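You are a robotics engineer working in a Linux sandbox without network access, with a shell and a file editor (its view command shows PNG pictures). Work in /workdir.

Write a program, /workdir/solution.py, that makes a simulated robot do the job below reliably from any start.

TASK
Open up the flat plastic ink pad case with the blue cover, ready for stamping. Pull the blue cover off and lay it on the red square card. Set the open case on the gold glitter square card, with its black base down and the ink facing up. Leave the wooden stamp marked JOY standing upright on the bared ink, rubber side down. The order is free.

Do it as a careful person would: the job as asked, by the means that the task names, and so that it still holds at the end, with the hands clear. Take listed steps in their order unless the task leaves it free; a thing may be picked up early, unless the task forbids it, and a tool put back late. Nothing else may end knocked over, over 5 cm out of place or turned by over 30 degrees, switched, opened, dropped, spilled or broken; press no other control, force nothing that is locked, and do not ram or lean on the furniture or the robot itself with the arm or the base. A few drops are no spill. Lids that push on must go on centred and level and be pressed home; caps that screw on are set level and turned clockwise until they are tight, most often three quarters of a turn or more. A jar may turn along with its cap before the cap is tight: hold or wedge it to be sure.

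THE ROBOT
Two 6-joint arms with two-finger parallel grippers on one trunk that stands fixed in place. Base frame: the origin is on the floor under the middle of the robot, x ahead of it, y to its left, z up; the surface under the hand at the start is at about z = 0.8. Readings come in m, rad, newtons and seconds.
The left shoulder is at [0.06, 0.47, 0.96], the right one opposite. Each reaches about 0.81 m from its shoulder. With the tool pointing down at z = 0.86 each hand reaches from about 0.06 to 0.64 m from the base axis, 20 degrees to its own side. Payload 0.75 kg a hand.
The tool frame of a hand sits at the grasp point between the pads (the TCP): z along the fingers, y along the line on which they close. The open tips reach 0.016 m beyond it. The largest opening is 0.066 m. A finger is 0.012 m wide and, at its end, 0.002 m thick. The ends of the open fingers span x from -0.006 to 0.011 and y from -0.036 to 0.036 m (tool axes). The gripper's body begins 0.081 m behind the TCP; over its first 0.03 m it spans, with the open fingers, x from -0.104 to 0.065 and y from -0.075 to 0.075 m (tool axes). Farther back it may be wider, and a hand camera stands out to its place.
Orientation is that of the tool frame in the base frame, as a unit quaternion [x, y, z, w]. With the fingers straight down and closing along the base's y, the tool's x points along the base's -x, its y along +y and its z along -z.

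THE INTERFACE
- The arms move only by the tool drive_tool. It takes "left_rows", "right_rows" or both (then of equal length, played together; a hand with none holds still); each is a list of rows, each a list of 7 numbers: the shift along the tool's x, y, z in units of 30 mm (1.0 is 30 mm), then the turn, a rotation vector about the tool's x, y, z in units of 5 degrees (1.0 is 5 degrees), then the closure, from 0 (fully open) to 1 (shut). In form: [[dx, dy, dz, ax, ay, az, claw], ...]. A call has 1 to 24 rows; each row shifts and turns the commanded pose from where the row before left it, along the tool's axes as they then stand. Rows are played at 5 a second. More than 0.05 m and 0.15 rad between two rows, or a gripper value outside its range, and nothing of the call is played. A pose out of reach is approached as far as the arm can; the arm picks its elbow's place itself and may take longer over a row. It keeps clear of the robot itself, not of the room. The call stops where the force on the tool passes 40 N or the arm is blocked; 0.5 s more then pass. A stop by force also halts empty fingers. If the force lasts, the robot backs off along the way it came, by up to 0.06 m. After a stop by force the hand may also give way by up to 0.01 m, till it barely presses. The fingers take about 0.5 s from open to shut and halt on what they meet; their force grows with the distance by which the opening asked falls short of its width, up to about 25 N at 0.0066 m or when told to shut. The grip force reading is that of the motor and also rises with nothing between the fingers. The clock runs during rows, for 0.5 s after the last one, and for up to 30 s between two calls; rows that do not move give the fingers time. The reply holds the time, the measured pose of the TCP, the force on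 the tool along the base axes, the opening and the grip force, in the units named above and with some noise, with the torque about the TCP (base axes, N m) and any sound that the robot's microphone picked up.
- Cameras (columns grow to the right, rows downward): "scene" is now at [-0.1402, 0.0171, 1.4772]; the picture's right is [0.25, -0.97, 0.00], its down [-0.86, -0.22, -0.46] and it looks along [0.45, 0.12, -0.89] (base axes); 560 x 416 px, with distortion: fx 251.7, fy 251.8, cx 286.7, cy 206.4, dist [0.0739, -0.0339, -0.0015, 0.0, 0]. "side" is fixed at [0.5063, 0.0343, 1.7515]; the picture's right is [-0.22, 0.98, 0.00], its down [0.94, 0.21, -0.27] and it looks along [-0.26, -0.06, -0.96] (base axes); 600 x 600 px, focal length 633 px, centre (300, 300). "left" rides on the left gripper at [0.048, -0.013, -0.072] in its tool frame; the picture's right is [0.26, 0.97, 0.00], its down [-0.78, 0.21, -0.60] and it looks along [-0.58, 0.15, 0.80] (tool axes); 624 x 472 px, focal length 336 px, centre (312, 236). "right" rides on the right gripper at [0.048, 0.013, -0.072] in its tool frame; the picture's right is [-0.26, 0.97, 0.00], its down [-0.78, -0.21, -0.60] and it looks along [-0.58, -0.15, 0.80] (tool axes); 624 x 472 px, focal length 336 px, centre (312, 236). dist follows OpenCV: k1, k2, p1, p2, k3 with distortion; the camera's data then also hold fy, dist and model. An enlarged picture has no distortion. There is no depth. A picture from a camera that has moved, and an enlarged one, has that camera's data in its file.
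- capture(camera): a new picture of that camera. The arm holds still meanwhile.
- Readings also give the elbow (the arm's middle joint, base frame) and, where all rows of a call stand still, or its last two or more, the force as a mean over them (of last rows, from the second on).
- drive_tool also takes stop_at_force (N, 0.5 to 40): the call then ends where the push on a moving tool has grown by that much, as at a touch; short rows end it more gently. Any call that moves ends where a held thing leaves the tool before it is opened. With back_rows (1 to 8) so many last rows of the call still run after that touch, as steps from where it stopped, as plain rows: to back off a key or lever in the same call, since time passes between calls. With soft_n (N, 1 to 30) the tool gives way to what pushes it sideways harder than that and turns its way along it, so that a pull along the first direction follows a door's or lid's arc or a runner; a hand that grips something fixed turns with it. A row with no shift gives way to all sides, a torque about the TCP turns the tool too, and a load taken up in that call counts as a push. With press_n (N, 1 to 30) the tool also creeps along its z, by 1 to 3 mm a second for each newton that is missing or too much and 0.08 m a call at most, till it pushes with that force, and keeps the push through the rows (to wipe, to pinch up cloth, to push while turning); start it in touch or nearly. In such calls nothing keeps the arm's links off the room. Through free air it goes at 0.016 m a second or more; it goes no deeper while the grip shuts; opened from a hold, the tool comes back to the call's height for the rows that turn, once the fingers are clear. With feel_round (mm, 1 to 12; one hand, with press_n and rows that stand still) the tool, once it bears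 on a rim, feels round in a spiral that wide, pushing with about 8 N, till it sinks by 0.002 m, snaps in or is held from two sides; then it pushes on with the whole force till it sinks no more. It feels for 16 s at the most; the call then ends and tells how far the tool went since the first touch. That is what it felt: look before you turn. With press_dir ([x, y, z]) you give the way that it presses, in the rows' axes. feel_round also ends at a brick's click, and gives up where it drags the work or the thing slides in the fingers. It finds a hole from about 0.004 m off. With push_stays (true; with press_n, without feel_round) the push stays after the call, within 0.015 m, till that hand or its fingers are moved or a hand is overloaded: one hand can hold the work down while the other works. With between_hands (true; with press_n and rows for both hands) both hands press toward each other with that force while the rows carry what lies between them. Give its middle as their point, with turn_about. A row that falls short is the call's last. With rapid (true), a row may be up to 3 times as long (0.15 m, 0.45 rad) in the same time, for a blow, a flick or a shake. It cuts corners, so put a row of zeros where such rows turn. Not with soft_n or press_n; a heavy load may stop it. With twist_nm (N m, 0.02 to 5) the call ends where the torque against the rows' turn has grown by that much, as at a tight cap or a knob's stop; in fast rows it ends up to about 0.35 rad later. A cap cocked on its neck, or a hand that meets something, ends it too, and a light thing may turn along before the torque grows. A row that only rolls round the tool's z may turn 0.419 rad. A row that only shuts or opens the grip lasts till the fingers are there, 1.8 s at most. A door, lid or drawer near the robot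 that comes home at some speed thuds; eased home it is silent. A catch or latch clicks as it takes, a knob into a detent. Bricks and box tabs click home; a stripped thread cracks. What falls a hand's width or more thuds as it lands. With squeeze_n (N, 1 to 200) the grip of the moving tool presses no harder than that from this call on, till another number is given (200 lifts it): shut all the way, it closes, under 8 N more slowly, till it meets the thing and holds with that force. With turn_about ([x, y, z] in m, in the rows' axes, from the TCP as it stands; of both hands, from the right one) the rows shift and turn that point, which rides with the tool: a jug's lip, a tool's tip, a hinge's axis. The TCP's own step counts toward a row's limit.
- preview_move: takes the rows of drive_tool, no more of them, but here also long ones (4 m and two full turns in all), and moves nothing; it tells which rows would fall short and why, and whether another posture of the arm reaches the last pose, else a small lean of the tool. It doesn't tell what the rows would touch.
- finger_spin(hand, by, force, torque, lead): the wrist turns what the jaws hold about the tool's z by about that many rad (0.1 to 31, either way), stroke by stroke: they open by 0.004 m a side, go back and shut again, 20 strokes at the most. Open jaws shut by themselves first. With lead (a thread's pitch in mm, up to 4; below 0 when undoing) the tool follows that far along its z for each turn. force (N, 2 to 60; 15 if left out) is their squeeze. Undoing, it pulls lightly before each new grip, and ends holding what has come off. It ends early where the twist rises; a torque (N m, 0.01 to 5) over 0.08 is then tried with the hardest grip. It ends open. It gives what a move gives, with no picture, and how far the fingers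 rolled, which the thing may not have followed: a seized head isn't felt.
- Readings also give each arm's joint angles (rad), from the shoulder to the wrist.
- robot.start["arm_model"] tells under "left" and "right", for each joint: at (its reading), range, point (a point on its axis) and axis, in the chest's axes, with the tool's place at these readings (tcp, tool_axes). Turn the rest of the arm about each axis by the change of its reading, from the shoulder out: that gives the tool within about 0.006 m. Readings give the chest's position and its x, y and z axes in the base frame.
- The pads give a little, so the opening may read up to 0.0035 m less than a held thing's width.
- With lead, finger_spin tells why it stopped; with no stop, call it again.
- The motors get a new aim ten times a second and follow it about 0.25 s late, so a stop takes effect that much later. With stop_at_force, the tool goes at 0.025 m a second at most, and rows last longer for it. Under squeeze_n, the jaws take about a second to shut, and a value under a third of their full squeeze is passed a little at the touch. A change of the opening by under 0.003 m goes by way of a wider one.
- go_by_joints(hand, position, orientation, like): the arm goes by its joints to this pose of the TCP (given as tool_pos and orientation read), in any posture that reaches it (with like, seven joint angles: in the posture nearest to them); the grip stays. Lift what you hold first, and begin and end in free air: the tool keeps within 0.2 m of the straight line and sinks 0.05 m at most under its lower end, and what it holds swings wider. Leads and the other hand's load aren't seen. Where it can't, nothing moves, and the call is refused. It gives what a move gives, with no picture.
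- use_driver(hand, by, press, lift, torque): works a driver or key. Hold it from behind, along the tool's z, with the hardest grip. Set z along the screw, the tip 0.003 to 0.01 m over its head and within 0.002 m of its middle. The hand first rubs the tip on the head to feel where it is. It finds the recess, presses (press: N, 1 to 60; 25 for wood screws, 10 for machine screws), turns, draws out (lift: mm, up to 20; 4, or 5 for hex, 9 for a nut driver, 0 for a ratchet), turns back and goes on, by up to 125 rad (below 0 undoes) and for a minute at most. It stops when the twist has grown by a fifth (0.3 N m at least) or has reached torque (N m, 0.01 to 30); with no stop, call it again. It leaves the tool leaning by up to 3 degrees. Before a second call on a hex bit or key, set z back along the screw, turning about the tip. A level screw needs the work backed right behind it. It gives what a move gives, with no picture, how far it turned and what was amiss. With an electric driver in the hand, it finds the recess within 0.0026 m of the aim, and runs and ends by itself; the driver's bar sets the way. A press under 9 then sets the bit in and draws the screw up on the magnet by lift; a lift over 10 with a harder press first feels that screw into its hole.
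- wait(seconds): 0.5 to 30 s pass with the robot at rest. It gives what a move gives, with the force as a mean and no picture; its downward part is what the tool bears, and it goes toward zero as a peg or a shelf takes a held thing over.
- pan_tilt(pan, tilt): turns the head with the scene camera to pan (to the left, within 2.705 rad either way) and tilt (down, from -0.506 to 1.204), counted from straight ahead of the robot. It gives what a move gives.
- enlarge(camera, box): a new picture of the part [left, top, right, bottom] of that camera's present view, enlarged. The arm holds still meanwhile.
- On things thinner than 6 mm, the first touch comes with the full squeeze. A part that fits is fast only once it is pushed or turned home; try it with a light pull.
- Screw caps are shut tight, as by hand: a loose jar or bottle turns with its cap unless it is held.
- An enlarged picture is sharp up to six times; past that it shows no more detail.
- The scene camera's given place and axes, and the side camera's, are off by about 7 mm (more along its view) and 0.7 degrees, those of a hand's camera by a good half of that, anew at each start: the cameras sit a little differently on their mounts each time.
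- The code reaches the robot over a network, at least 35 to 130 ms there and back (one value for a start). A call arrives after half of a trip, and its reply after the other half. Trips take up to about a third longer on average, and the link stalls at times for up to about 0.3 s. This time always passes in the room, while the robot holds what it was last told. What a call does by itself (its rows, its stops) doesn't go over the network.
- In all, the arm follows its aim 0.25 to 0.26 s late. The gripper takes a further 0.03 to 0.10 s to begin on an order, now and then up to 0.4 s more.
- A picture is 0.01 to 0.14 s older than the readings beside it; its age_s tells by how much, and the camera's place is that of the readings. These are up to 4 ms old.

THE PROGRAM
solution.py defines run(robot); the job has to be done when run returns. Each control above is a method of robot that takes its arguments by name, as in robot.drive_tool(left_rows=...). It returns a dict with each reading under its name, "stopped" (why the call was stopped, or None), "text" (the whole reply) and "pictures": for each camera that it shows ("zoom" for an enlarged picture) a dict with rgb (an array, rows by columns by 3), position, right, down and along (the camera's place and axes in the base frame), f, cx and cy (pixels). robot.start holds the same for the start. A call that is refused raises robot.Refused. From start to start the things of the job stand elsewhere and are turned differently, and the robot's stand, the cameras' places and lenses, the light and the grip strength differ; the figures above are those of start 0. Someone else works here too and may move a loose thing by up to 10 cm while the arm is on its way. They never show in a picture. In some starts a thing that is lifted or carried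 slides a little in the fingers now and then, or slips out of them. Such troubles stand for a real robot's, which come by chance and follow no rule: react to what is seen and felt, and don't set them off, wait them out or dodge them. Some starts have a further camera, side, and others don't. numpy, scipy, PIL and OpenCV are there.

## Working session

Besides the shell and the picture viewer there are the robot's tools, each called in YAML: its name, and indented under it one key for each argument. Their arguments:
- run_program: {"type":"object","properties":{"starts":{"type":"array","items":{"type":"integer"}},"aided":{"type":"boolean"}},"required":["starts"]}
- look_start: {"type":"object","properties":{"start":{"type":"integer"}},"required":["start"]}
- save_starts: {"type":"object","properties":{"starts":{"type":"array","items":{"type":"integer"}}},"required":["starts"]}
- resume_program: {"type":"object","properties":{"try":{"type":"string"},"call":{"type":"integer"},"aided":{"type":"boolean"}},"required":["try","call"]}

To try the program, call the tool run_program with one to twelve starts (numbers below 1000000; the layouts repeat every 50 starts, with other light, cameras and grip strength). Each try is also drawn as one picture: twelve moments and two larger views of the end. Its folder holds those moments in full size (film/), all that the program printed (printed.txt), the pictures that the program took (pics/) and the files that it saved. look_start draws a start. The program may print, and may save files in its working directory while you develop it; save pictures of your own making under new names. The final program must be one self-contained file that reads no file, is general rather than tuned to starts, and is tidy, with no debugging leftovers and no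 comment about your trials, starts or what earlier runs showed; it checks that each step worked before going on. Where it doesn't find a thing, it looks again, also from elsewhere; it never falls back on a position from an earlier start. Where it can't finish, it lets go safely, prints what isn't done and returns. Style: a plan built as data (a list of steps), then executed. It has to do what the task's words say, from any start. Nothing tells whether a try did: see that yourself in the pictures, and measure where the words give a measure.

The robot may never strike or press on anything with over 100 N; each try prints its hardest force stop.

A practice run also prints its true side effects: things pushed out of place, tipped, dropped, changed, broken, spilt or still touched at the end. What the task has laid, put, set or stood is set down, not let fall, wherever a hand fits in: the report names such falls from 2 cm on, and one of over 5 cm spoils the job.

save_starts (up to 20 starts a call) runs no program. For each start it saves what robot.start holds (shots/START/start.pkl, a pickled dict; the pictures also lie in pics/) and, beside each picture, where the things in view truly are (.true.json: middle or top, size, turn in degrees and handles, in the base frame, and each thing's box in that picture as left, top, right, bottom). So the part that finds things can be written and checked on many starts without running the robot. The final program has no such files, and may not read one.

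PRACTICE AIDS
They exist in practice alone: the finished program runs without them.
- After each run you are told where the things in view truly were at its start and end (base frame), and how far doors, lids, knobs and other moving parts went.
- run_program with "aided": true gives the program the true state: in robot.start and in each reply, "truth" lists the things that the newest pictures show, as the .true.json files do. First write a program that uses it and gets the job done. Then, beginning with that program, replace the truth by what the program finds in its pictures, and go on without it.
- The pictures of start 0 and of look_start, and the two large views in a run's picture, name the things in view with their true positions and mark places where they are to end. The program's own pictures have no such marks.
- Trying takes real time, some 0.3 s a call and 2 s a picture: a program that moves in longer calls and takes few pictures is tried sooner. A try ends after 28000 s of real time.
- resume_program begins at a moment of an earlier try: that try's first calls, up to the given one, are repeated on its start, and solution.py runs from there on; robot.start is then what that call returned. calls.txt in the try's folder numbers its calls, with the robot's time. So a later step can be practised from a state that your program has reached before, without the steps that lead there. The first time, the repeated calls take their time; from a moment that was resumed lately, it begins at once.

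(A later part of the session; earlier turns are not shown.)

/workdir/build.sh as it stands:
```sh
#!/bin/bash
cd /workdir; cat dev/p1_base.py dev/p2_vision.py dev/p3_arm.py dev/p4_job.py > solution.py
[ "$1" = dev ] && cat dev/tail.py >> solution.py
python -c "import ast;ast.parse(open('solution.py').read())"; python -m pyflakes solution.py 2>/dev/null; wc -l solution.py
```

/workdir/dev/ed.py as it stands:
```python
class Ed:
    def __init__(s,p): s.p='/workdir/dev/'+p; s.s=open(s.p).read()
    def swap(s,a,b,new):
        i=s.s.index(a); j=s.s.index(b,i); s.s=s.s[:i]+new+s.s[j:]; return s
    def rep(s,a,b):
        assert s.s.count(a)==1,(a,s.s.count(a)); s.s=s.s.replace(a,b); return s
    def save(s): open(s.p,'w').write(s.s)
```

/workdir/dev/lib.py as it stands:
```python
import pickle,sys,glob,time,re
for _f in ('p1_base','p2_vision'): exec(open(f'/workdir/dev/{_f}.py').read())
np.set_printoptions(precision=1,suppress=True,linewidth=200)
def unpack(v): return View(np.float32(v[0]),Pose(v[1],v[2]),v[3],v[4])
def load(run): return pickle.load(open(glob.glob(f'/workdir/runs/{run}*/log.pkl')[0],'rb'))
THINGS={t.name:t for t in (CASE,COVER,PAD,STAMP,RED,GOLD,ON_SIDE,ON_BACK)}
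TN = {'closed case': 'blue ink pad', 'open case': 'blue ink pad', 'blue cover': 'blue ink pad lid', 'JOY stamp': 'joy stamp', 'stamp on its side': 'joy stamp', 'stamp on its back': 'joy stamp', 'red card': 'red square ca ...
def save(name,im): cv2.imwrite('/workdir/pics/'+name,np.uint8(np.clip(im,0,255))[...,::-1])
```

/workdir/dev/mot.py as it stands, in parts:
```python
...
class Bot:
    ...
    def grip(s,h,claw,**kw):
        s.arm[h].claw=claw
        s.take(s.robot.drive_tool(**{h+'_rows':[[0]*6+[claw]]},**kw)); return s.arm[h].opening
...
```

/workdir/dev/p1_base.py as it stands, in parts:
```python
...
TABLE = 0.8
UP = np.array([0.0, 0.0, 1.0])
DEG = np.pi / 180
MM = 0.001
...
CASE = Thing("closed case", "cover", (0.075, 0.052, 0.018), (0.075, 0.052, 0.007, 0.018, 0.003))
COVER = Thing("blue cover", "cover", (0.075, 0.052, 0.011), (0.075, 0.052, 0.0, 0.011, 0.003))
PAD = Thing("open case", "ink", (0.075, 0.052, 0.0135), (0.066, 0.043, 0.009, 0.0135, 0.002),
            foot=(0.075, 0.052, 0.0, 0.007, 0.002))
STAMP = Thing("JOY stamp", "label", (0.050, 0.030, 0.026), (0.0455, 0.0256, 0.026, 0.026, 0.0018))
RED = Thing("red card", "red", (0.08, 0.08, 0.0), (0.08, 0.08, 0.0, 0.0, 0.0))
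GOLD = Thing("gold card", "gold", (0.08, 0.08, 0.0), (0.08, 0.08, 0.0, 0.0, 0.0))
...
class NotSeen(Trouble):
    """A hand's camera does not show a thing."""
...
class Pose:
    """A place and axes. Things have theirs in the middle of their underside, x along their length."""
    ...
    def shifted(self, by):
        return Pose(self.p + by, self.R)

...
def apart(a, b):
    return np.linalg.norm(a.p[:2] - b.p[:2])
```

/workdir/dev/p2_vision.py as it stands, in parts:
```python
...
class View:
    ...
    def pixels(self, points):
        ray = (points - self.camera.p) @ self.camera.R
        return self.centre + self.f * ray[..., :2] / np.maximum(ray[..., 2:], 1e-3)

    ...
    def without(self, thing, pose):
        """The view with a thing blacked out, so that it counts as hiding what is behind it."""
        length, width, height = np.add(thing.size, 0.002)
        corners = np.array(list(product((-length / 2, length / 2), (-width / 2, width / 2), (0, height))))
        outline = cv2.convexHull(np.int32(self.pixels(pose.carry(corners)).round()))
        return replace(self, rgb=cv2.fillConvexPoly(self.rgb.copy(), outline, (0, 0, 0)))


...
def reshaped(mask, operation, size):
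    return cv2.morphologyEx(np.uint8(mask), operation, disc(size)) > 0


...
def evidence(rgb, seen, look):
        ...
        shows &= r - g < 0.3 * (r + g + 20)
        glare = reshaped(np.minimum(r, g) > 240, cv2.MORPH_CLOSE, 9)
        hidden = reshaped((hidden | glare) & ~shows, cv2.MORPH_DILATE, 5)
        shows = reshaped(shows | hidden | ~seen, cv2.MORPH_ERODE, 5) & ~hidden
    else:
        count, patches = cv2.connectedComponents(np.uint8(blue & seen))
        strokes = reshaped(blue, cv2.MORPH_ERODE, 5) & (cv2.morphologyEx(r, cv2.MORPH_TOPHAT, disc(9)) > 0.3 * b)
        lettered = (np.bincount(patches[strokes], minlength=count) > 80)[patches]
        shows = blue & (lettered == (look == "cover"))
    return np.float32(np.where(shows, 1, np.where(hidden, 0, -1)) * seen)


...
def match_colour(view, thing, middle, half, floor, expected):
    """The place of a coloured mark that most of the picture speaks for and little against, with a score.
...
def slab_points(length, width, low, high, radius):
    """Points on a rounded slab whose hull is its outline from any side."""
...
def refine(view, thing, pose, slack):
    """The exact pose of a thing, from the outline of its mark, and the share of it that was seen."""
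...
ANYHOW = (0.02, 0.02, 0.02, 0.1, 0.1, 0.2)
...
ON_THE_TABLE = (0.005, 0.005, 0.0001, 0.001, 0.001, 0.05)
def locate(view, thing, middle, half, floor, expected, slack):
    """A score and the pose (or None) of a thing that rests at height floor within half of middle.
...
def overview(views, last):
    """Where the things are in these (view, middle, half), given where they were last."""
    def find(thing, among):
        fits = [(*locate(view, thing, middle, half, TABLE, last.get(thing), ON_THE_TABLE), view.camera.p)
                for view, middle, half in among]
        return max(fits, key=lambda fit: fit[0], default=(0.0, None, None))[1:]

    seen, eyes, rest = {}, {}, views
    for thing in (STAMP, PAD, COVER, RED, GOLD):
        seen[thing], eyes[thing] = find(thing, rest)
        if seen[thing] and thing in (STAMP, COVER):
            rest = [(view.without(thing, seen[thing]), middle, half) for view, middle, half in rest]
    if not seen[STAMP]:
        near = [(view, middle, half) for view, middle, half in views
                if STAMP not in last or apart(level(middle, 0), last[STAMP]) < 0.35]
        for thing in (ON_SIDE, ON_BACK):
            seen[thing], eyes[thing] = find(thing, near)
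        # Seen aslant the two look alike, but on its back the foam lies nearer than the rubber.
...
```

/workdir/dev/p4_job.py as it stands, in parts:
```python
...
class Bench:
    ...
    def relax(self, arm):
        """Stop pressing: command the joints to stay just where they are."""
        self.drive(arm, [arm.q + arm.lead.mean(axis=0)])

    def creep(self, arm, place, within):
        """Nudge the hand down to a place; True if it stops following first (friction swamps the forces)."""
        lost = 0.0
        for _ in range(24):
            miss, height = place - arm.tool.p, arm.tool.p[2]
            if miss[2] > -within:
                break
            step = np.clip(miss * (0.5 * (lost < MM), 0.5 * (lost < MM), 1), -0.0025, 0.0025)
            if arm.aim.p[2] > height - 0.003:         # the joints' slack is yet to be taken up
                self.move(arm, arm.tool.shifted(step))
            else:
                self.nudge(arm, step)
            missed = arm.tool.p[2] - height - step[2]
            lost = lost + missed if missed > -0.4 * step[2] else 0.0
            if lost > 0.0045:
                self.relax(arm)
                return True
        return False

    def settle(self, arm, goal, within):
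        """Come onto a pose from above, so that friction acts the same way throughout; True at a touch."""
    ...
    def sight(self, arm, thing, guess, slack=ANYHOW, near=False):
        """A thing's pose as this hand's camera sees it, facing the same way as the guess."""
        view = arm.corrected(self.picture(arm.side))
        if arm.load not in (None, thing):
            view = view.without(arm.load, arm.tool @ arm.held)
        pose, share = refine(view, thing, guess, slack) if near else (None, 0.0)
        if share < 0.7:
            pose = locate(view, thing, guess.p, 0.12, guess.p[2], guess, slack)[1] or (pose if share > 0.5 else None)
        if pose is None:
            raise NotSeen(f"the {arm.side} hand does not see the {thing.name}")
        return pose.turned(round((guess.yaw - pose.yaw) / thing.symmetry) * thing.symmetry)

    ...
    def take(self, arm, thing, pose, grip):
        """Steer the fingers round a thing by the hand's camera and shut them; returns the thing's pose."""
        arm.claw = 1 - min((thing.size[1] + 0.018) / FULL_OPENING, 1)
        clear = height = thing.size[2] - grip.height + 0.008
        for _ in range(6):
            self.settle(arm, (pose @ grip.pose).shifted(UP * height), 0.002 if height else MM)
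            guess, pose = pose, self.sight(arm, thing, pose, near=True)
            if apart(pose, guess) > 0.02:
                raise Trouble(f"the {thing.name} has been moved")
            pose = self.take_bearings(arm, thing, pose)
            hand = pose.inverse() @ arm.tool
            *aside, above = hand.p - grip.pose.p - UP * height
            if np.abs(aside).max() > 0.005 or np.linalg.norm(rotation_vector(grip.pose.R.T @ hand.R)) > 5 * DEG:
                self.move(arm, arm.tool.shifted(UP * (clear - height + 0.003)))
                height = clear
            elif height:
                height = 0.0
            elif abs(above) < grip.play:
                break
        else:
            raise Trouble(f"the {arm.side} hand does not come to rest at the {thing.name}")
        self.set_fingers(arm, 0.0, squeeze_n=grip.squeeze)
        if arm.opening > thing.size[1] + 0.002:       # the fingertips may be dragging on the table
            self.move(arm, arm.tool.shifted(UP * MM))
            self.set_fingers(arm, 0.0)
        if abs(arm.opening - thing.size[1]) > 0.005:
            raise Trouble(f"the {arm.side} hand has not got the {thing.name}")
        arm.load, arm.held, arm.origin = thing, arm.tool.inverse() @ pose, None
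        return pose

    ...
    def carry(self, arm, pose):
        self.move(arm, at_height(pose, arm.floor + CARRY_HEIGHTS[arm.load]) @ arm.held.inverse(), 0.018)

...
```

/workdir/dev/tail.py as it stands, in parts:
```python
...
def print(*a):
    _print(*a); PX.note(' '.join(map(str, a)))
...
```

View /workdir/pics/m.png

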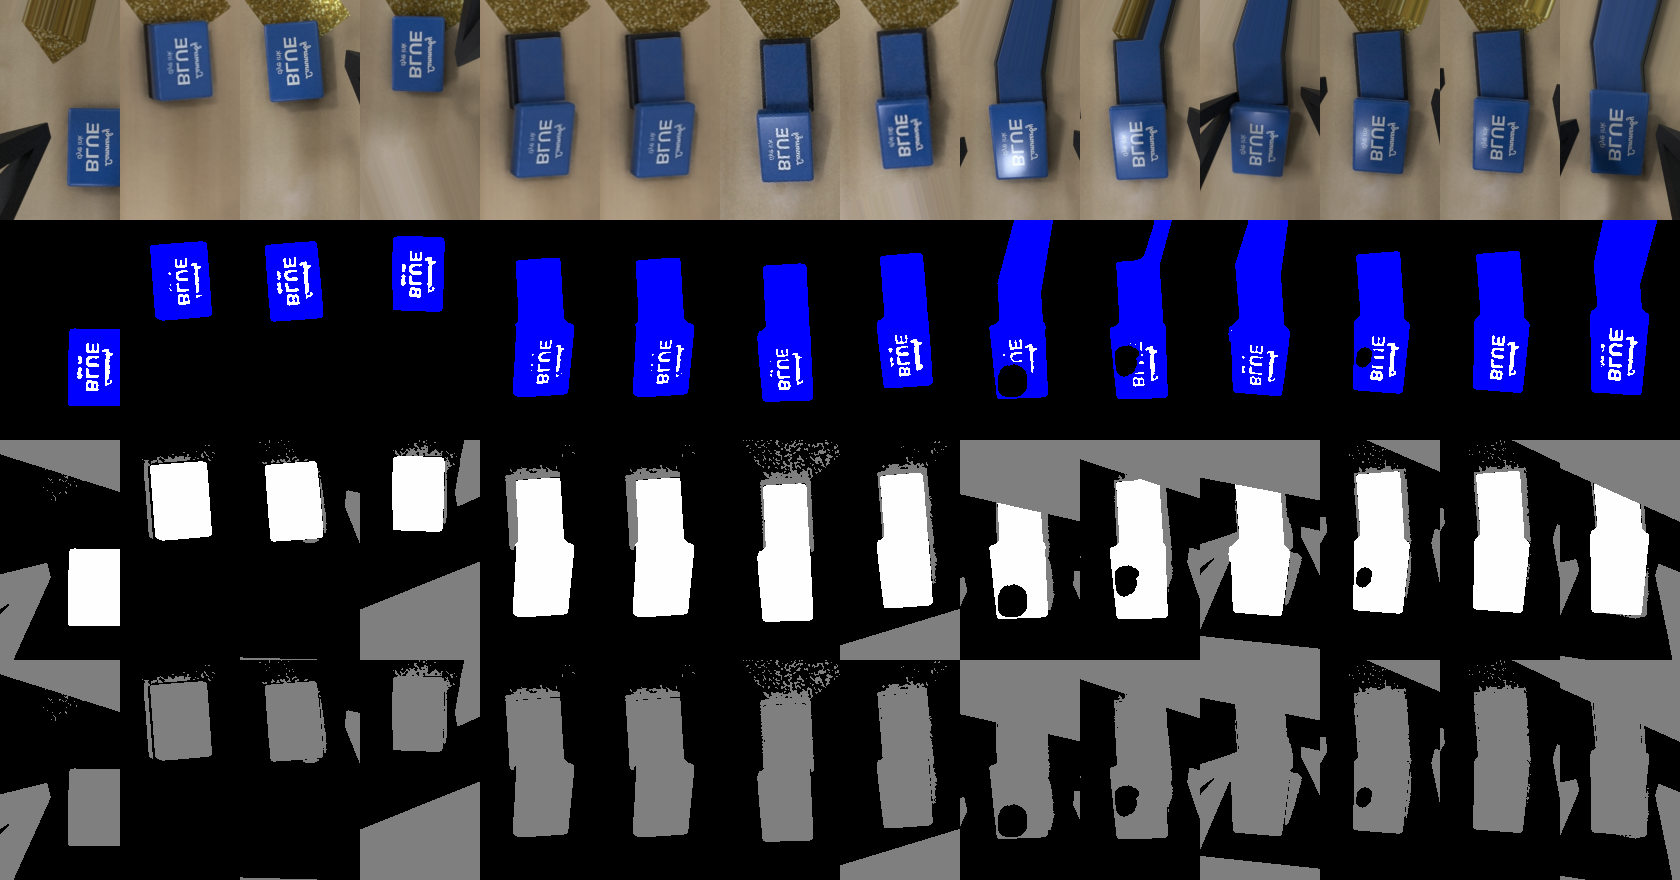

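```bash
cd /workdir; cp dev/p2_vision.py dev/p2_old.py; python3 - <<'E'
import sys; sys.path.insert(0,'dev')
from ed import Ed
e=Ed('p2_vision.py')
e.rep('''        shows = blue & (lettered == (look == "cover"))
''','''        # Cover and ink are the same blue, and one patch where the cover has fallen onto the case.
        shows = blue & (lettered & reshaped(strokes, cv2.MORPH_DILATE, 33) if look == "cover" else ~lettered)
        hidden |= (b > r) & (grey > 120)
''')
e.rep('''    for thing in (STAMP, PAD, COVER, RED, GOLD):
''','''    for thing in (STAMP, *((COVER, PAD) if PAD in last else (PAD, COVER)), RED, GOLD):
''')
e.save()
e=Ed('p4_job.py')
e.rep('''            if lost > 0.0045:
                self.relax(arm)
                return True
''','''            if lost > 0.0045:
                return True
''')
e.rep('''            self.settle(arm, (pose @ grip.pose).shifted(UP * height), 0.002 if height else MM)
''','''            if self.settle(arm, (pose @ grip.pose).shifted(UP * height), 0.002 if height else MM):
                self.relax(arm)
''')
e.rep('''        if pose is None:
            raise NotSeen(''','''        if pose is None or pose.p[2] < TABLE - 0.022:
            raise NotSeen(''')
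e.save()
E
cat > dev/regress.py <<'E'
import sys; sys.path.insert(0,'/workdir/dev')
from lib import *
from multiprocessing import Pool
import os
cv2.setNumThreads(1)
def sight(view,thing,guess,slack=ANYHOW,near=False):
    pose, share = refine(view, thing, guess, slack) if near else (None, 0.0)
    if share < 0.7:
        pose = locate(view, thing, guess.p, 0.12, guess.p[2], guess, slack)[1] or (pose if share > 0.5 else None)
    return pose
def one(run):
    out=[]; last={}; cnt=0
    for e in load(run):
        if e[0]=='hand' and (e[3] in WHAT):
            v=unpack(e[2]); t=THINGS[e[3]]; a,k,h=e[5]
            if h and h[0]!=t.name: v=v.without(THINGS[h[0]],Pose(h[1],h[2]))
            p=sight(v,t,Pose(*e[4]),*a,**k); o=e[6] and Pose(*e[6]); cnt+=1
            if (p is None)!=(o is None) or p and np.linalg.norm(p.p-o.p)>0.0015:
                out.append(f"{run}:{e[1]} {t.name} new {p and p.p*1000} old {o and o.p*1000} true {np.array(e[7][TN[t.name]]['centre'])*1000 if TN[t.name] in e[7] else ''}")
        if e[0]=='head':
            views=[(unpack(v),m,h) for v,m,h in e[2]]; old={THINGS[n]:Pose(*p) for n,p in e[3].items()}
            l=dict(last)
            if CASE not in old and PAD not in l and CASE in l: l[PAD]=l[CASE]
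            s=overview(views,l); cnt+=1
            for t in set(s)|set(old):
                if (t in s)!=(t in old) or apart(s[t],old[t])>0.002:
                    out.append(f"{run}:{e[1]} HEAD {t.name} new {s[t].p*1000 if t in s else None} old {old[t].p*1000 if t in old else None} true {np.array(e[4][TN[t.name]]['centre'])*1000 if TN[t.name] in e[4] else ''}")
            last=l|old
    return run,cnt,out
WHAT=sys.argv[1].split(',')
runs=[os.path.basename(d) for a in sys.argv[2:] for d in sorted(glob.glob('/workdir/runs/'+a+'*')) if os.path.exists(d+'/log.pkl')]
with Pool(os.cpu_count()) as P:
    for run,cnt,out in P.imap(one,runs):
        print(run,cnt); [print('   ',o) for o in out]
E
nproc; time python3 dev/regress.py "closed case,blue cover,open case" 025 017
```

```text
2
Still running in the background as job /tmp/bash_jobs.1000/7985ce5d7dbe (pid 5336).
```

```bash
sleep 5; cat /tmp/bash_jobs.1000/7985ce5d7dbe/stdout; top -bn1 | head -12
```

```text
2
top - 04:26:06 up  5:32,  0 users,  load average: 2.01, 1.80, 1.20
Tasks: 85 total, 3 running, 82 sleep, 0 d-sleep, 0 stopped, 0 zombie
%Cpu(s): 97.6 us,  2.4 sy,  0.0 ni,  0.0 id,  0.0 wa,  0.0 hi,  0.0 si,  0.0 st 
MiB Mem :   3984.7 total,   2944.1 free,    583.3 used,    686.7 buff/cache     
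MiB Swap:      0.0 total,      0.0 free,      0.0 used.   3401.4 avail Mem 

  PID USER      PR  NI    VIRT    RES    SHR S  %CPU  %MEM     TIME+ COMMAND
 5346 agent     20   0  595000 216996  22564 R 100.0   5.3   9:49.80 python3.13
 5345 agent     20   0  516120 137264  22276 R  99.1   3.4   9:49.02 python3.13
 4502 root      20   0       0      0      0 I   5.0   0.0   0:10.88 kdamond.0
    1 root      10 -10   65404  13408   9960 S   0.0   0.3   0:54.96 process_a+
    2 root      20   0       0      0      0 S   0.0   0.0   0:00.00 kthreadd
```

```bash
cat /tmp/bash_jobs.1000/7985ce5d7dbe/stdout /tmp/bash_jobs.1000/7985ce5d7dbe/stderr | cut -c1-170
```

```text
2
025_start16 51
    025_start16:125 HEAD blue cover new [392.1 159.9 800. ] old [393.2 158.  800. ] true [379. 164. 812.]
    025_start16:125 HEAD open case new [387.2  90.3 800. ] old None true [378.  97. 807.]
    025_start16:137 HEAD gold card new [389.  19. 800.] old [386.  18. 800.] true [381.  26. 800.]
    025_start16:137 HEAD open case new [387.2  90.3 800. ] old None true [378.  97. 807.]
    025_start16:149 HEAD blue cover new [393.6 163.8 800. ] old [395.1 161.4 800. ] true [379. 164. 812.]
    025_start16:149 HEAD open case new [387.2  90.4 800. ] old None true [378.  97. 807.]
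    025_start16:151 blue cover new [379.4 164.9 802.7] old [379.7 132.7 800. ] true [379. 164. 812.]
    025_start16:153 blue cover new [379.7 166.3 802.6] old [380.6 128.  764.1] true [379. 164. 812.]
    025_start16:167 HEAD open case new [388.8  89.4 800. ] old None true [380.  96. 807.]
    025_start16:179 HEAD gold card new [389.  19. 800.] old [386.  18. 800.] true [381.  26. 800.]
    025_start16:179 HEAD open case new [388.8  89.4 800. ] old None true [380.  96. 807.]
    025_start16:191 HEAD open case new [388.8  89.4 800. ] old None true [380.  96. 807.]
    025_start16:193 blue cover new [379.7 161.  800.4] old [381.  119.6 762.2] true [383. 164. 812.]
    025_start16:201 HEAD open case new [388.8  89.4 800. ] old None true [380.  96. 807.]
    025_start16:213 HEAD gold card new [389.  19. 800.] old [386.  18. 800.] true [381.  26. 800.]
    025_start16:213 HEAD open case new [388.8  89.4 800. ] old None true [380.  96. 807.]
    025_start16:225 HEAD open case new [388.8  89.4 800. ] old None true [380.  96. 807.]
025_start17 24
025_start18 18
025_start19 18
    025_start19:11 HEAD closed case new [405.  68. 800.] old [402.   69.1 800. ] true [420.  70. 807.]
025_start58 28
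025_start65 24
017_start10 23
017_start11 30
    017_start11:46 HEAD closed case new [342.9  57.  800. ] old [337.4  58.9 800. ] true [349.  55. 807.]
017_start12 42
017_start13 24
017_start14 18
017_start15 47
    017_start15:29 HEAD closed case new [414.1  72.1 800. ] old [414.2  74.2 800. ] true [416.  70. 807.]
    017_start15:53 HEAD closed case new [414.7  74.4 800. ] old [414.5  72.3 800. ] true [412.  71. 807.]
    017_start15:214 HEAD stamp on its side new [ 381.6 -153.   800. ] old None true [ 385. -160.  815.]
    017_start15:226 HEAD stamp on its side new [ 380.6 -157.   800. ] old None true [ 385. -160.  815.]
    017_start15:226 HEAD JOY stamp new None old [672.7 419.2 800. ] true [ 385. -160.  815.]
    017_start15:299 HEAD JOY stamp new None old [ 485.7 -239.   800. ] true [ 385. -160.  815.]
    017_start15:308 HEAD stamp on its side new [ 382.6 -153.   800. ] old None true [ 385. -160.  815.]
    017_start15:308 HEAD JOY stamp new None old [ 485.7 -239.   800. ] true [ 385. -160.  815.]
017_start8 31
017_start9 19

real	13m13.684s
user	22m52.746s
sys	0m6.159s
```

```bash
cd /workdir; cat > dev/t_case.py <<'E'
import sys; sys.path.insert(0,'/workdir/dev')
from lib import *
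ims=[]
for run,n in (('025_start19',11),('017_start11',46),('017_start15',29),('017_start15',53)):
    e=[e for e in load(run) if e[0]=='head' and e[1]==n][0]
    old=Pose(*e[3]['closed case']); T=e[4]['blue ink pad']
    for v,m,h in e[2]:
        if np.abs(old.p[:2]-m).max()>h: continue
        v=unpack(v)
        s,p=match_colour(v,CASE,np.array(m),np.array([h,h]),TABLE,None)
        x,share=refine(v,CASE,p,ON_THE_TABLE)
        print(run,n,'score %.2f'%s,p.p*1000,'%.1f'%(p.yaw/DEG),'-> share %.2f'%share,x.p*1000,'%.1f'%(x.yaw/DEG),'old',old.p*1000,'%.1f'%(old.yaw/DEG),'true',T['yaw'])
        im=np.ascontiguousarray(np.uint8(v.rgb)); c=v.pixels(old.p).astype(int); im=cv2.resize(im[c[1]-70:c[1]+50,c[0]-70:c[0]+70],None,fx=3,fy=3,interpolation=cv2.INTER_CUBIC)
        for q,col in ((old,(255,0,255)),(x,(0,255,0))):
            cv2.polylines(im,[cv2.convexHull(np.int32(((v.pixels(q.carry(slab_points(*CASE.mark)))-c+70)*3+1)*16))],True,col,1,cv2.LINE_AA,4)
        if im.shape[:2]==(360,420): ims.append(im)
save('m.png',np.hstack(ims))
E
python3 dev/t_case.py
```

```text
025_start19 11 score 0.82 [405.  68. 800.] 90.0 -> share 0.33 [406.6  67.1 800. ] 89.6 old [402.   69.1 800. ] 89.5 true -90.0
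017_start11 46 score 0.83 [340.  58. 800.] 84.0 -> share 0.44 [342.9  57.  800. ] 85.1 old [337.4  58.9 800. ] 84.0 true -95.0
017_start15 29 score 0.82 [417.  73. 800.] 88.0 -> share 0.50 [414.2  74.2 800. ] 88.0 old [414.2  74.2 800. ] 88.0 true -92.0
017_start15 53 score 0.82 [414.  73. 800.] 88.0 -> share 0.48 [414.5  72.3 800. ] 88.3 old [414.5  72.3 800. ] 88.3 true -92.0
```

View /workdir/pics/m.png

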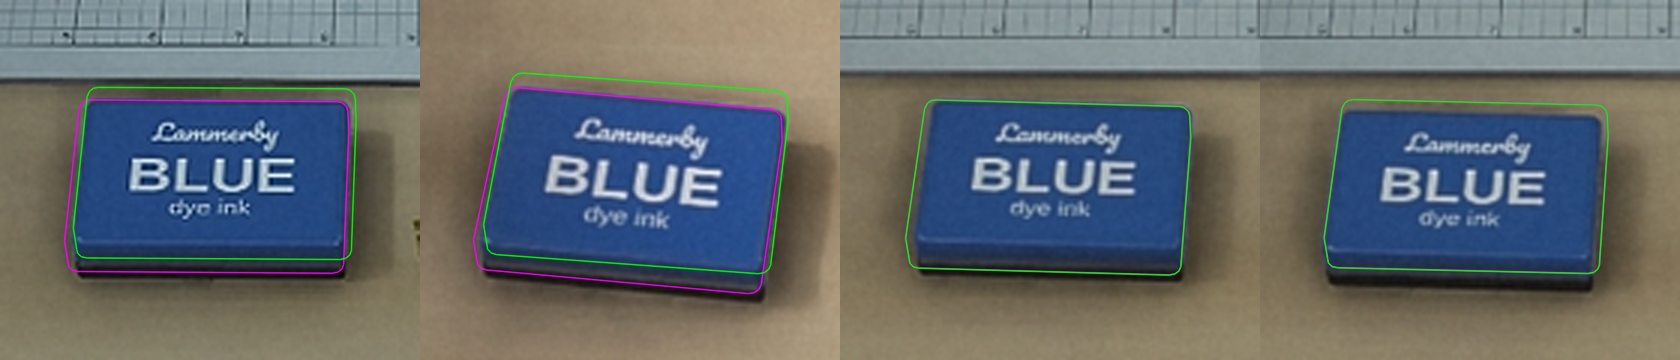

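```bash
cd /workdir; rm dev/p2_old.py; ./build.sh dev
```

```text
1166 solution.py
```

run_program:
  starts: [50,51,52,53,54,55,56,57]
  aided: true

```text
start 50: the program ran to its end; ended at 198 s after 164 calls; force stops 0; side effects: none; picture: runs/026_start50/film.png
truly, at the start (base frame, m): blue ink pad middle [0.47, 0.12, 0.807], turned -90.0 degrees; red square card middle [0.366, 0.307, 0.8], turned 66.0 degrees; gold glitter card middle [0.351, -0.084, 0.8], turned -148.0 degrees; joy stamp middle [0.444, -0.231, 0.813], turned 79.0 degrees; blue ink pad lid middle [0.47, 0.12, 0.812], turned -90.0 degrees; small acrylic block middle [0.612, 0.092, 0.809], turned -75.0 degrees; medium silver snowflake middle [0.627, 0.102, 0.804], turned -88.0 degrees; teal sparkle pen middle [0.527, -0.265, 0.806], turned 92.0 degrees; teal pen cap middle [0.529, -0.32, 0.806], turned 92.0 degrees; silver sparkle pen middle [0.564, -0.268, 0.806], turned 95.0 degrees; fine-tip glue bottle middle [0.664, 0.072, 0.816], turned -5.0 degrees; glue nozzle middle [0.667, 0.112, 0.816], turned -5.0 degrees; white card panel middle [0.668, 0.095, 0.804], turned -129.0 degrees; silver pen cap middle [0.569, -0.324, 0.806], turned 95.0 degrees; grid paper pad middle [0.674, 0.089, 0.802], turned -90.0 degrees; small silver snowflake middle [0.669, 0.133, 0.804], turned -67.0 degrees
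truly, at the end (base frame, m): blue ink pad middle [0.351, -0.083, 0.807], turned -59.0 degrees; red square card middle [0.365, 0.307, 0.8], turned 66.0 degrees; gold glitter card middle [0.351, -0.084, 0.8], turned -148.0 degrees; joy stamp middle [0.356, -0.089, 0.827], turned 121.0 degrees; blue ink pad lid middle [0.364, 0.305, 0.806], turned -114.0 degrees; teal pen cap middle [0.529, -0.32, 0.806], turned 92.0 degrees; teal sparkle pen middle [0.527, -0.265, 0.806], turned 92.0 degrees; silver pen cap middle [0.569, -0.324, 0.806], turned 95.0 degrees; large acrylic block middle [0.555, 0.375, 0.806], turned -82.0 degrees; medium snowflake die middle [0.545, -0.425, 0.8], turned -90.0 degrees; silver sparkle pen middle [0.564, -0.268, 0.806], turned 95.0 degrees; gold pen cap middle [0.608, -0.327, 0.806], turned 98.0 degrees; gold sparkle pen middle [0.601, -0.272, 0.806], turned 98.0 degrees; white background card middle [0.57, 0.5, 0.8], turned -94.0 degrees; wax picker middle [0.635, -0.247, 0.804], turned -3.0 degrees; cream note card middle [0.655, 0.375, 0.8], turned -87.0 degrees
truly, parts that move: die press crank turns from 0 (shut) to 1440 (open) degrees: 0 at the start, 0 to 0 on the way, 0 at the end
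Step: bring the closed case within reach of both hands
Step: pull the blue cover off
Step: lay the cover on the red card
Step: set the open case on the gold card
Step: stand the JOY stamp on the ink
All done.
RESULT blue ink pad lid [-1. -2.  6.] yaw 0 tilt 0
RESULT blue ink pad [0. 1. 7.] yaw -1 tilt 0
RESULT joy stamp [ 5. -6. 20.] yaw 0 tilt 0

start 51: the program ran to its end; ended at 199 s after 162 calls; force stops 0; side effects: none; picture: runs/026_start51/film.png
truly, at the start (base frame, m): blue ink pad middle [0.42, 0.07, 0.807], turned -90.0 degrees; red square card middle [0.367, 0.188, 0.8], turned 31.0 degrees; gold glitter card middle [0.389, -0.075, 0.8], turned 138.0 degrees; joy stamp middle [0.291, -0.108, 0.813], turned 112.0 degrees; blue ink pad lid middle [0.42, 0.07, 0.812], turned -90.0 degrees; small acrylic block middle [0.562, 0.042, 0.809], turned -75.0 degrees; medium silver snowflake middle [0.577, 0.052, 0.804], turned -88.0 degrees; glue nozzle middle [0.617, 0.062, 0.816], turned -5.0 degrees; fine-tip glue bottle middle [0.614, 0.022, 0.816], turned -5.0 degrees; small silver snowflake middle [0.619, 0.083, 0.804], turned -67.0 degrees; white card panel middle [0.618, 0.045, 0.804], turned -129.0 degrees; large acrylic block middle [0.505, 0.325, 0.806], turned -82.0 degrees; grid paper pad middle [0.624, 0.039, 0.802], turned -90.0 degrees; large silver snowflake middle [0.634, 0.016, 0.804], turned -33.0 degrees; teal sparkle pen middle [0.477, -0.315, 0.806], turned 92.0 degrees; cream note card middle [0.605, 0.325, 0.8], turned -87.0 degrees
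truly, at the end (base frame, m): blue ink pad middle [0.389, -0.069, 0.807], turned -43.0 degrees; red square card middle [0.373, 0.186, 0.8], turned 31.0 degrees; gold glitter card middle [0.389, -0.075, 0.8], turned 138.0 degrees; joy stamp middle [0.391, -0.067, 0.827], turned 136.0 degrees; teal sparkle pen middle [0.477, -0.315, 0.806], turned 92.0 degrees; teal pen cap middle [0.479, -0.37, 0.806], turned 92.0 degrees; large acrylic block middle [0.505, 0.325, 0.806], turned -82.0 degrees; silver sparkle pen middle [0.514, -0.318, 0.806], turned 95.0 degrees; silver pen cap middle [0.519, -0.374, 0.806], turned 95.0 degrees; blue ink pad lid middle [0.371, 0.182, 0.806], turned -60.0 degrees; gold sparkle pen middle [0.551, -0.322, 0.806], turned 98.0 degrees; white background card middle [0.52, 0.45, 0.8], turned -94.0 degrees; gold pen cap middle [0.558, -0.377, 0.806], turned 98.0 degrees; medium snowflake die middle [0.495, -0.475, 0.8], turned -90.0 degrees; wax picker middle [0.585, -0.297, 0.804], turned -3.0 degrees; cream note card middle [0.605, 0.325, 0.8], turned -87.0 degrees
Step: bring the closed case within reach of both hands
Step: pull the blue cover off
Step: lay the cover on the red card
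Step: set the open case on the gold card
Step: stand the JOY stamp on the ink
All done.
RESULT blue ink pad lid [-2. -4.  6.] yaw -1 tilt 0
RESULT blue ink pad [0. 6. 7.] yaw -1 tilt 0
RESULT joy stamp [ 2.  2. 20.] yaw -1 tilt 0

start 52: the program ran to its end; ended at 242 s after 184 calls; force stops 0; side effects: none; picture: runs/026_start52/film.png
truly, at the start (base frame, m): blue ink pad middle [0.42, 0.07, 0.807], turned -90.0 degrees; red square card middle [0.305, 0.23, 0.8], turned 24.0 degrees; gold glitter card middle [0.387, -0.061, 0.8], turned -83.0 degrees; joy stamp middle [0.298, -0.122, 0.813], turned -169.0 degrees; blue ink pad lid middle [0.42, 0.07, 0.812], turned -90.0 degrees; teal sparkle pen middle [0.477, -0.315, 0.806], turned 92.0 degrees; silver sparkle pen middle [0.514, -0.318, 0.806], turned 95.0 degrees; teal pen cap middle [0.479, -0.37, 0.806], turned 92.0 degrees; gold sparkle pen middle [0.551, -0.322, 0.806], turned 98.0 degrees; silver pen cap middle [0.519, -0.374, 0.806], turned 95.0 degrees; wax picker middle [0.585, -0.297, 0.804], turned -3.0 degrees; small acrylic block middle [0.562, 0.042, 0.809], turned -75.0 degrees; gold pen cap middle [0.558, -0.377, 0.806], turned 98.0 degrees; medium silver snowflake middle [0.577, 0.052, 0.804], turned -88.0 degrees; medium snowflake die middle [0.495, -0.475, 0.8], turned -90.0 degrees; glue nozzle middle [0.617, 0.062, 0.816], turned -5.0 degrees
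truly, at the end (base frame, m): blue ink pad middle [0.39, -0.058, 0.807], turned -83.0 degrees; red square card middle [0.305, 0.23, 0.8], turned 24.0 degrees; gold glitter card middle [0.387, -0.061, 0.8], turned -83.0 degrees; joy stamp middle [0.389, -0.06, 0.827], turned -84.0 degrees; teal sparkle pen middle [0.477, -0.315, 0.806], turned 92.0 degrees; teal pen cap middle [0.479, -0.37, 0.806], turned 92.0 degrees; large acrylic block middle [0.505, 0.325, 0.806], turned -82.0 degrees; blue ink pad lid middle [0.306, 0.228, 0.806], turned -155.0 degrees; silver sparkle pen middle [0.514, -0.318, 0.806], turned 95.0 degrees; silver pen cap middle [0.519, -0.374, 0.806], turned 95.0 degrees; gold sparkle pen middle [0.551, -0.322, 0.806], turned 98.0 degrees; white background card middle [0.52, 0.45, 0.8], turned -94.0 degrees; gold pen cap middle [0.558, -0.377, 0.806], turned 98.0 degrees; medium snowflake die middle [0.495, -0.475, 0.8], turned -90.0 degrees; wax picker middle [0.585, -0.297, 0.804], turned -3.0 degrees; red stopper pin middle [0.548, -0.195, 0.802], turned -165.0 degrees
truly, parts that move: die press crank turns from 0 (shut) to 1440 (open) degrees: 0 at the start, 0 to 0 on the way, 0 at the end
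Step: bring the closed case within reach of both hands
Step: pull the blue cover off
Step: lay the cover on the red card
Step: set the open case on the gold card
Trouble: the open case has been moved
Step: set the open case on the gold card
Step: stand the JOY stamp on the ink
All done.
RESULT blue ink pad lid [ 1. -2.  6.] yaw 1 tilt 0
RESULT blue ink pad [3. 3. 7.] yaw 0 tilt 0
RESULT joy stamp [-1. -2. 20.] yaw -1 tilt 0

start 53: the program ran to its end; ended at 172 s after 139 calls; force stops 0; side effects: none; picture: runs/026_start53/film.png
truly, at the start (base frame, m): blue ink pad middle [0.42, 0.07, 0.807], turned -90.0 degrees; red square card middle [0.316, 0.133, 0.8], turned 150.0 degrees; gold glitter card middle [0.335, -0.088, 0.8], turned -1.0 degrees; joy stamp middle [0.44, -0.168, 0.813], turned -102.0 degrees; blue ink pad lid middle [0.42, 0.07, 0.812], turned -90.0 degrees; teal sparkle pen middle [0.477, -0.315, 0.806], turned 92.0 degrees; silver sparkle pen middle [0.514, -0.318, 0.806], turned 95.0 degrees; teal pen cap middle [0.479, -0.37, 0.806], turned 92.0 degrees; gold sparkle pen middle [0.551, -0.322, 0.806], turned 98.0 degrees; small acrylic block middle [0.562, 0.042, 0.809], turned -75.0 degrees; silver pen cap middle [0.519, -0.374, 0.806], turned 95.0 degrees; medium silver snowflake middle [0.577, 0.052, 0.804], turned -88.0 degrees; wax picker middle [0.585, -0.297, 0.804], turned -3.0 degrees; gold pen cap middle [0.558, -0.377, 0.806], turned 98.0 degrees; glue nozzle middle [0.617, 0.062, 0.816], turned -5.0 degrees; fine-tip glue bottle middle [0.614, 0.022, 0.816], turned -5.0 degrees
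truly, at the end (base frame, m): blue ink pad middle [0.342, -0.086, 0.807], turned -92.0 degrees; red square card middle [0.315, 0.198, 0.8], turned 147.0 degrees; gold glitter card middle [0.335, -0.088, 0.8], turned -1.0 degrees; joy stamp middle [0.346, -0.086, 0.827], turned -92.0 degrees; teal sparkle pen middle [0.477, -0.315, 0.806], turned 92.0 degrees; teal pen cap middle [0.479, -0.37, 0.806], turned 92.0 degrees; large acrylic block middle [0.505, 0.325, 0.806], turned -82.0 degrees; silver sparkle pen middle [0.514, -0.318, 0.806], turned 95.0 degrees; silver pen cap middle [0.519, -0.374, 0.806], turned 95.0 degrees; blue ink pad lid middle [0.319, 0.197, 0.806], turned -123.0 degrees; gold sparkle pen middle [0.551, -0.322, 0.806], turned 98.0 degrees; gold pen cap middle [0.558, -0.377, 0.806], turned 98.0 degrees; white background card middle [0.52, 0.45, 0.8], turned -94.0 degrees; medium snowflake die middle [0.495, -0.475, 0.8], turned -90.0 degrees; wax picker middle [0.585, -0.297, 0.804], turned -3.0 degrees; red stopper pin middle [0.548, -0.195, 0.802], turned -165.0 degrees
Step: pull the blue cover off
Step: lay the cover on the red card
Step: set the open case on the gold card
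Step: stand the JOY stamp on the ink
All done.
RESULT blue ink pad lid [ 4. -1.  6.] yaw 0 tilt 0
RESULT blue ink pad [7. 2. 7.] yaw -1 tilt 0
RESULT joy stamp [ 4.  0. 20.] yaw 0 tilt 0

start 54: the program ran to its end; ended at 261 s after 190 calls; force stops 0; side effects: none; picture: runs/026_start54/film.png
truly, at the start (base frame, m): blue ink pad middle [0.42, 0.07, 0.807], turned -90.0 degrees; red square card middle [0.285, 0.188, 0.8], turned 73.0 degrees; gold glitter card middle [0.379, -0.057, 0.8], turned 37.0 degrees; joy stamp middle [0.335, -0.26, 0.813], turned 149.0 degrees; blue ink pad lid middle [0.42, 0.07, 0.812], turned -90.0 degrees; teal sparkle pen middle [0.477, -0.315, 0.806], turned 92.0 degrees; silver sparkle pen middle [0.514, -0.318, 0.806], turned 95.0 degrees; teal pen cap middle [0.479, -0.37, 0.806], turned 92.0 degrees; gold sparkle pen middle [0.551, -0.322, 0.806], turned 98.0 degrees; silver pen cap middle [0.519, -0.374, 0.806], turned 95.0 degrees; wax picker middle [0.585, -0.297, 0.804], turned -3.0 degrees; gold pen cap middle [0.558, -0.377, 0.806], turned 98.0 degrees; small acrylic block middle [0.562, 0.042, 0.809], turned -75.0 degrees; medium silver snowflake middle [0.577, 0.052, 0.804], turned -88.0 degrees; medium snowflake die middle [0.495, -0.475, 0.8], turned -90.0 degrees; fine-tip glue bottle middle [0.614, 0.022, 0.816], turned -5.0 degrees
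truly, at the end (base frame, m): blue ink pad middle [0.382, -0.068, 0.807], turned -62.0 degrees; red square card middle [0.285, 0.188, 0.8], turned 73.0 degrees; gold glitter card middle [0.379, -0.058, 0.8], turned 37.0 degrees; joy stamp middle [0.384, -0.067, 0.827], turned 118.0 degrees; teal sparkle pen middle [0.477, -0.315, 0.806], turned 92.0 degrees; teal pen cap middle [0.479, -0.37, 0.806], turned 92.0 degrees; large acrylic block middle [0.505, 0.325, 0.806], turned -82.0 degrees; silver sparkle pen middle [0.514, -0.318, 0.806], turned 95.0 degrees; silver pen cap middle [0.519, -0.374, 0.806], turned 95.0 degrees; gold sparkle pen middle [0.551, -0.322, 0.806], turned 98.0 degrees; blue ink pad lid middle [0.284, 0.188, 0.806], turned -107.0 degrees; gold pen cap middle [0.558, -0.377, 0.806], turned 98.0 degrees; medium snowflake die middle [0.495, -0.475, 0.8], turned -90.0 degrees; white background card middle [0.52, 0.45, 0.8], turned -94.0 degrees; wax picker middle [0.585, -0.297, 0.804], turned -3.0 degrees; red stopper pin middle [0.548, -0.195, 0.802], turned -165.0 degrees
Step: pull the blue cover off
Step: lay the cover on the red card
Step: set the open case on the gold card
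Step: stand the JOY stamp on the ink
Trouble: the right hand does not see the JOY stamp
Step: stand the JOY stamp on the ink
Trouble: stopped in row 12 (right hand): the held thing left the tool; the commanded pose is now the measured one; the JOY stamp has left the right hand
Step: stand the stamp up if it has fallen over
Step: stand the JOY stamp on the ink
All done.
RESULT blue ink pad lid [-1.  0.  6.] yaw 0 tilt 0
RESULT blue ink pad [  3. -10.   7.] yaw -9 tilt 0
RESULT joy stamp [ 2.  1. 20.] yaw 0 tilt 0

start 55: the program ran to its end; ended at 230 s after 186 calls; force stops 0; side effects: none; picture: runs/026_start55/film.png
truly, at the start (base frame, m): blue ink pad middle [0.47, 0.07, 0.807], turned -90.0 degrees; red square card middle [0.392, 0.228, 0.8], turned 33.0 degrees; gold glitter card middle [0.391, -0.061, 0.8], turned 78.0 degrees; joy stamp middle [0.466, -0.196, 0.813], turned 38.0 degrees; art brush middle [0.515, 0.67, 0.805], turned -88.0 degrees; powdered gift tag middle [0.6, 0.75, 0.8], turned -96.0 degrees; teal sparkle pen middle [0.527, -0.315, 0.806], turned 92.0 degrees; white background card middle [0.57, 0.45, 0.8], turned -94.0 degrees; silver sparkle pen middle [0.564, -0.318, 0.806], turned 95.0 degrees; teal pen cap middle [0.529, -0.37, 0.806], turned 92.0 degrees; blue ink pad lid middle [0.47, 0.07, 0.812], turned -90.0 degrees; heat tool switch middle [0.718, 0.85, 0.854], slid to 0.0 (shut 0.0, open 0.014); gold sparkle pen middle [0.601, -0.322, 0.806], turned 98.0 degrees; silver pen cap middle [0.569, -0.374, 0.806], turned 95.0 degrees; heat tool middle [0.697, 0.85, 0.825], turned -90.0 degrees
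truly, at the end (base frame, m): blue ink pad middle [0.394, -0.058, 0.807], turned -101.0 degrees; red square card middle [0.392, 0.228, 0.8], turned 33.0 degrees; gold glitter card middle [0.391, -0.061, 0.8], turned 78.0 degrees; joy stamp middle [0.398, -0.06, 0.827], turned 79.0 degrees; blue ink pad lid middle [0.397, 0.231, 0.806], turned -56.0 degrees; teal sparkle pen middle [0.527, -0.315, 0.806], turned 92.0 degrees; teal pen cap middle [0.529, -0.37, 0.806], turned 92.0 degrees; large acrylic block middle [0.555, 0.325, 0.806], turned -82.0 degrees; silver sparkle pen middle [0.564, -0.318, 0.806], turned 95.0 degrees; silver pen cap middle [0.569, -0.374, 0.806], turned 95.0 degrees; gold sparkle pen middle [0.601, -0.322, 0.806], turned 98.0 degrees; medium snowflake die middle [0.545, -0.475, 0.8], turned -90.0 degrees; white background card middle [0.57, 0.45, 0.8], turned -94.0 degrees; gold pen cap middle [0.608, -0.377, 0.806], turned 98.0 degrees; wax picker middle [0.635, -0.297, 0.804], turned -3.0 degrees; cream note card middle [0.655, 0.325, 0.8], turned -87.0 degrees
truly, parts that move: heat tool switch slides from 0 (shut) to 14 (open) mm: 0 at the start, 0 to 0 on the way, 0 at the end
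Step: bring the closed case within reach of both hands
Step: pull the blue cover off
Trouble: stopped in row 5 (left hand): the held thing left the tool; the commanded pose is now the measured one; the blue cover has left the left hand
Step: lay the cover on the red card
Step: set the open case on the gold card
Step: stand the JOY stamp on the ink
All done.
RESULT blue ink pad lid [5. 3. 6.] yaw 1 tilt 0
RESULT blue ink pad [3. 3. 7.] yaw 1 tilt 0
RESULT joy stamp [ 4. -2. 20.] yaw 0 tilt 0

start 56: the program ran to its end; ended at 195 s after 172 calls; force stops 0; side effects: none; picture: runs/026_start56/film.png
truly, at the start (base frame, m): blue ink pad middle [0.42, 0.07, 0.807], turned -90.0 degrees; red square card middle [0.385, 0.193, 0.8], turned -109.0 degrees; gold glitter card middle [0.295, -0.109, 0.8], turned -54.0 degrees; joy stamp middle [0.307, -0.222, 0.813], turned 103.0 degrees; blue ink pad lid middle [0.42, 0.07, 0.812], turned -90.0 degrees; teal pen cap middle [0.479, -0.37, 0.806], turned 92.0 degrees; teal sparkle pen middle [0.477, -0.314, 0.806], turned 92.0 degrees; silver sparkle pen middle [0.514, -0.318, 0.806], turned 95.0 degrees; silver pen cap middle [0.519, -0.374, 0.806], turned 95.0 degrees; small acrylic block middle [0.562, 0.042, 0.809], turned -75.0 degrees; gold sparkle pen middle [0.551, -0.322, 0.806], turned 98.0 degrees; medium silver snowflake middle [0.577, 0.053, 0.804], turned -88.0 degrees; gold pen cap middle [0.558, -0.377, 0.806], turned 98.0 degrees; medium snowflake die middle [0.495, -0.475, 0.8], turned -90.0 degrees; wax picker middle [0.585, -0.297, 0.804], turned -3.0 degrees; fine-tip glue bottle middle [0.614, 0.022, 0.816], turned -5.0 degrees
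truly, at the end (base frame, m): blue ink pad middle [0.293, -0.106, 0.807], turned -54.0 degrees; red square card middle [0.385, 0.193, 0.8], turned -109.0 degrees; gold glitter card middle [0.294, -0.109, 0.8], turned -54.0 degrees; joy stamp middle [0.293, -0.106, 0.827], turned 126.0 degrees; teal sparkle pen middle [0.477, -0.314, 0.806], turned 92.0 degrees; teal pen cap middle [0.479, -0.37, 0.806], turned 92.0 degrees; large acrylic block middle [0.505, 0.325, 0.806], turned -82.0 degrees; silver sparkle pen middle [0.514, -0.318, 0.806], turned 95.0 degrees; silver pen cap middle [0.519, -0.374, 0.806], turned 95.0 degrees; blue ink pad lid middle [0.389, 0.191, 0.806], turned -109.0 degrees; gold sparkle pen middle [0.551, -0.322, 0.806], turned 98.0 degrees; gold pen cap middle [0.558, -0.377, 0.806], turned 98.0 degrees; white background card middle [0.52, 0.45, 0.8], turned -94.0 degrees; medium snowflake die middle [0.495, -0.475, 0.8], turned -90.0 degrees; wax picker middle [0.585, -0.297, 0.804], turned -3.0 degrees; red stopper pin middle [0.548, -0.195, 0.802], turned -165.0 degrees
truly, parts that move: die press crank turns from 0 (shut) to 1440 (open) degrees: 0 at the start, 0 to 0 on the way, 0 at the end
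Step: bring the closed case within reach of both hands
Step: pull the blue cover off
Step: lay the cover on the red card
Step: set the open case on the gold card
Step: stand the JOY stamp on the ink
All done.
RESULT blue ink pad lid [ 4. -2.  6.] yaw 0 tilt 0
RESULT blue ink pad [-1.  3.  7.] yaw 0 tilt 0
RESULT joy stamp [ 0.  0. 20.] yaw 0 tilt 0

start 57: the program ran to its end; ended at 342 s after 275 calls; force stops 0; side effects: none; picture: runs/026_start57/film.png
truly, at the start (base frame, m): blue ink pad middle [0.47, 0.07, 0.807], turned -90.0 degrees; red square card middle [0.359, 0.229, 0.8], turned -127.0 degrees; gold glitter card middle [0.363, -0.014, 0.8], turned -120.0 degrees; joy stamp middle [0.454, -0.212, 0.813], turned 94.0 degrees; blue ink pad lid middle [0.47, 0.07, 0.812], turned -90.0 degrees; small acrylic block middle [0.612, 0.042, 0.809], turned -75.0 degrees; teal sparkle pen middle [0.527, -0.314, 0.806], turned 92.0 degrees; medium silver snowflake middle [0.627, 0.053, 0.804], turned -88.0 degrees; large acrylic block middle [0.555, 0.325, 0.806], turned -82.0 degrees; silver sparkle pen middle [0.564, -0.318, 0.806], turned 95.0 degrees; glue nozzle middle [0.667, 0.062, 0.816], turned -5.0 degrees; fine-tip glue bottle middle [0.664, 0.022, 0.816], turned -5.0 degrees; small silver snowflake middle [0.669, 0.083, 0.804], turned -67.0 degrees; teal pen cap middle [0.529, -0.37, 0.806], turned 92.0 degrees; white card panel middle [0.668, 0.045, 0.804], turned -129.0 degrees; grid paper pad middle [0.674, 0.039, 0.802], turned -90.0 degrees
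truly, at the end (base frame, m): blue ink pad middle [0.362, -0.018, 0.807], turned -118.0 degrees; red square card middle [0.359, 0.229, 0.8], turned -127.0 degrees; gold glitter card middle [0.361, -0.015, 0.8], turned -120.0 degrees; joy stamp middle [0.363, -0.018, 0.827], turned 62.0 degrees; blue ink pad lid middle [0.359, 0.229, 0.806], turned -127.0 degrees; teal sparkle pen middle [0.527, -0.314, 0.806], turned 92.0 degrees; teal pen cap middle [0.529, -0.37, 0.806], turned 92.0 degrees; silver sparkle pen middle [0.564, -0.318, 0.806], turned 95.0 degrees; silver pen cap middle [0.569, -0.374, 0.806], turned 95.0 degrees; large acrylic block middle [0.555, 0.325, 0.806], turned -82.0 degrees; gold sparkle pen middle [0.601, -0.322, 0.806], turned 98.0 degrees; medium snowflake die middle [0.545, -0.475, 0.8], turned -90.0 degrees; gold pen cap middle [0.608, -0.377, 0.806], turned 98.0 degrees; white background card middle [0.57, 0.45, 0.8], turned -94.0 degrees; wax picker middle [0.635, -0.297, 0.804], turned -3.0 degrees; cream note card middle [0.655, 0.325, 0.8], turned -87.0 degrees
Step: bring the closed case within reach of both hands
Step: pull the blue cover off
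Step: lay the cover on the red card
Step: set the open case on the gold card
Trouble: stopped in row 4 (right hand): the held thing left the tool; the commanded pose is now the measured one; the open case has left the right hand
Step: set the open case on the gold card
Step: stand the JOY stamp on the ink
Step: stand the JOY stamp on the ink
Step: stand the JOY stamp on the ink
Step: stand the JOY stamp on the ink
All done.
RESULT blue ink pad lid [0. 0. 6.] yaw 0 tilt 0
RESULT blue ink pad [ 1. -3.  7.] yaw 2 tilt 0
RESULT joy stamp [ 1.  0. 20.] yaw 0 tilt 0
```

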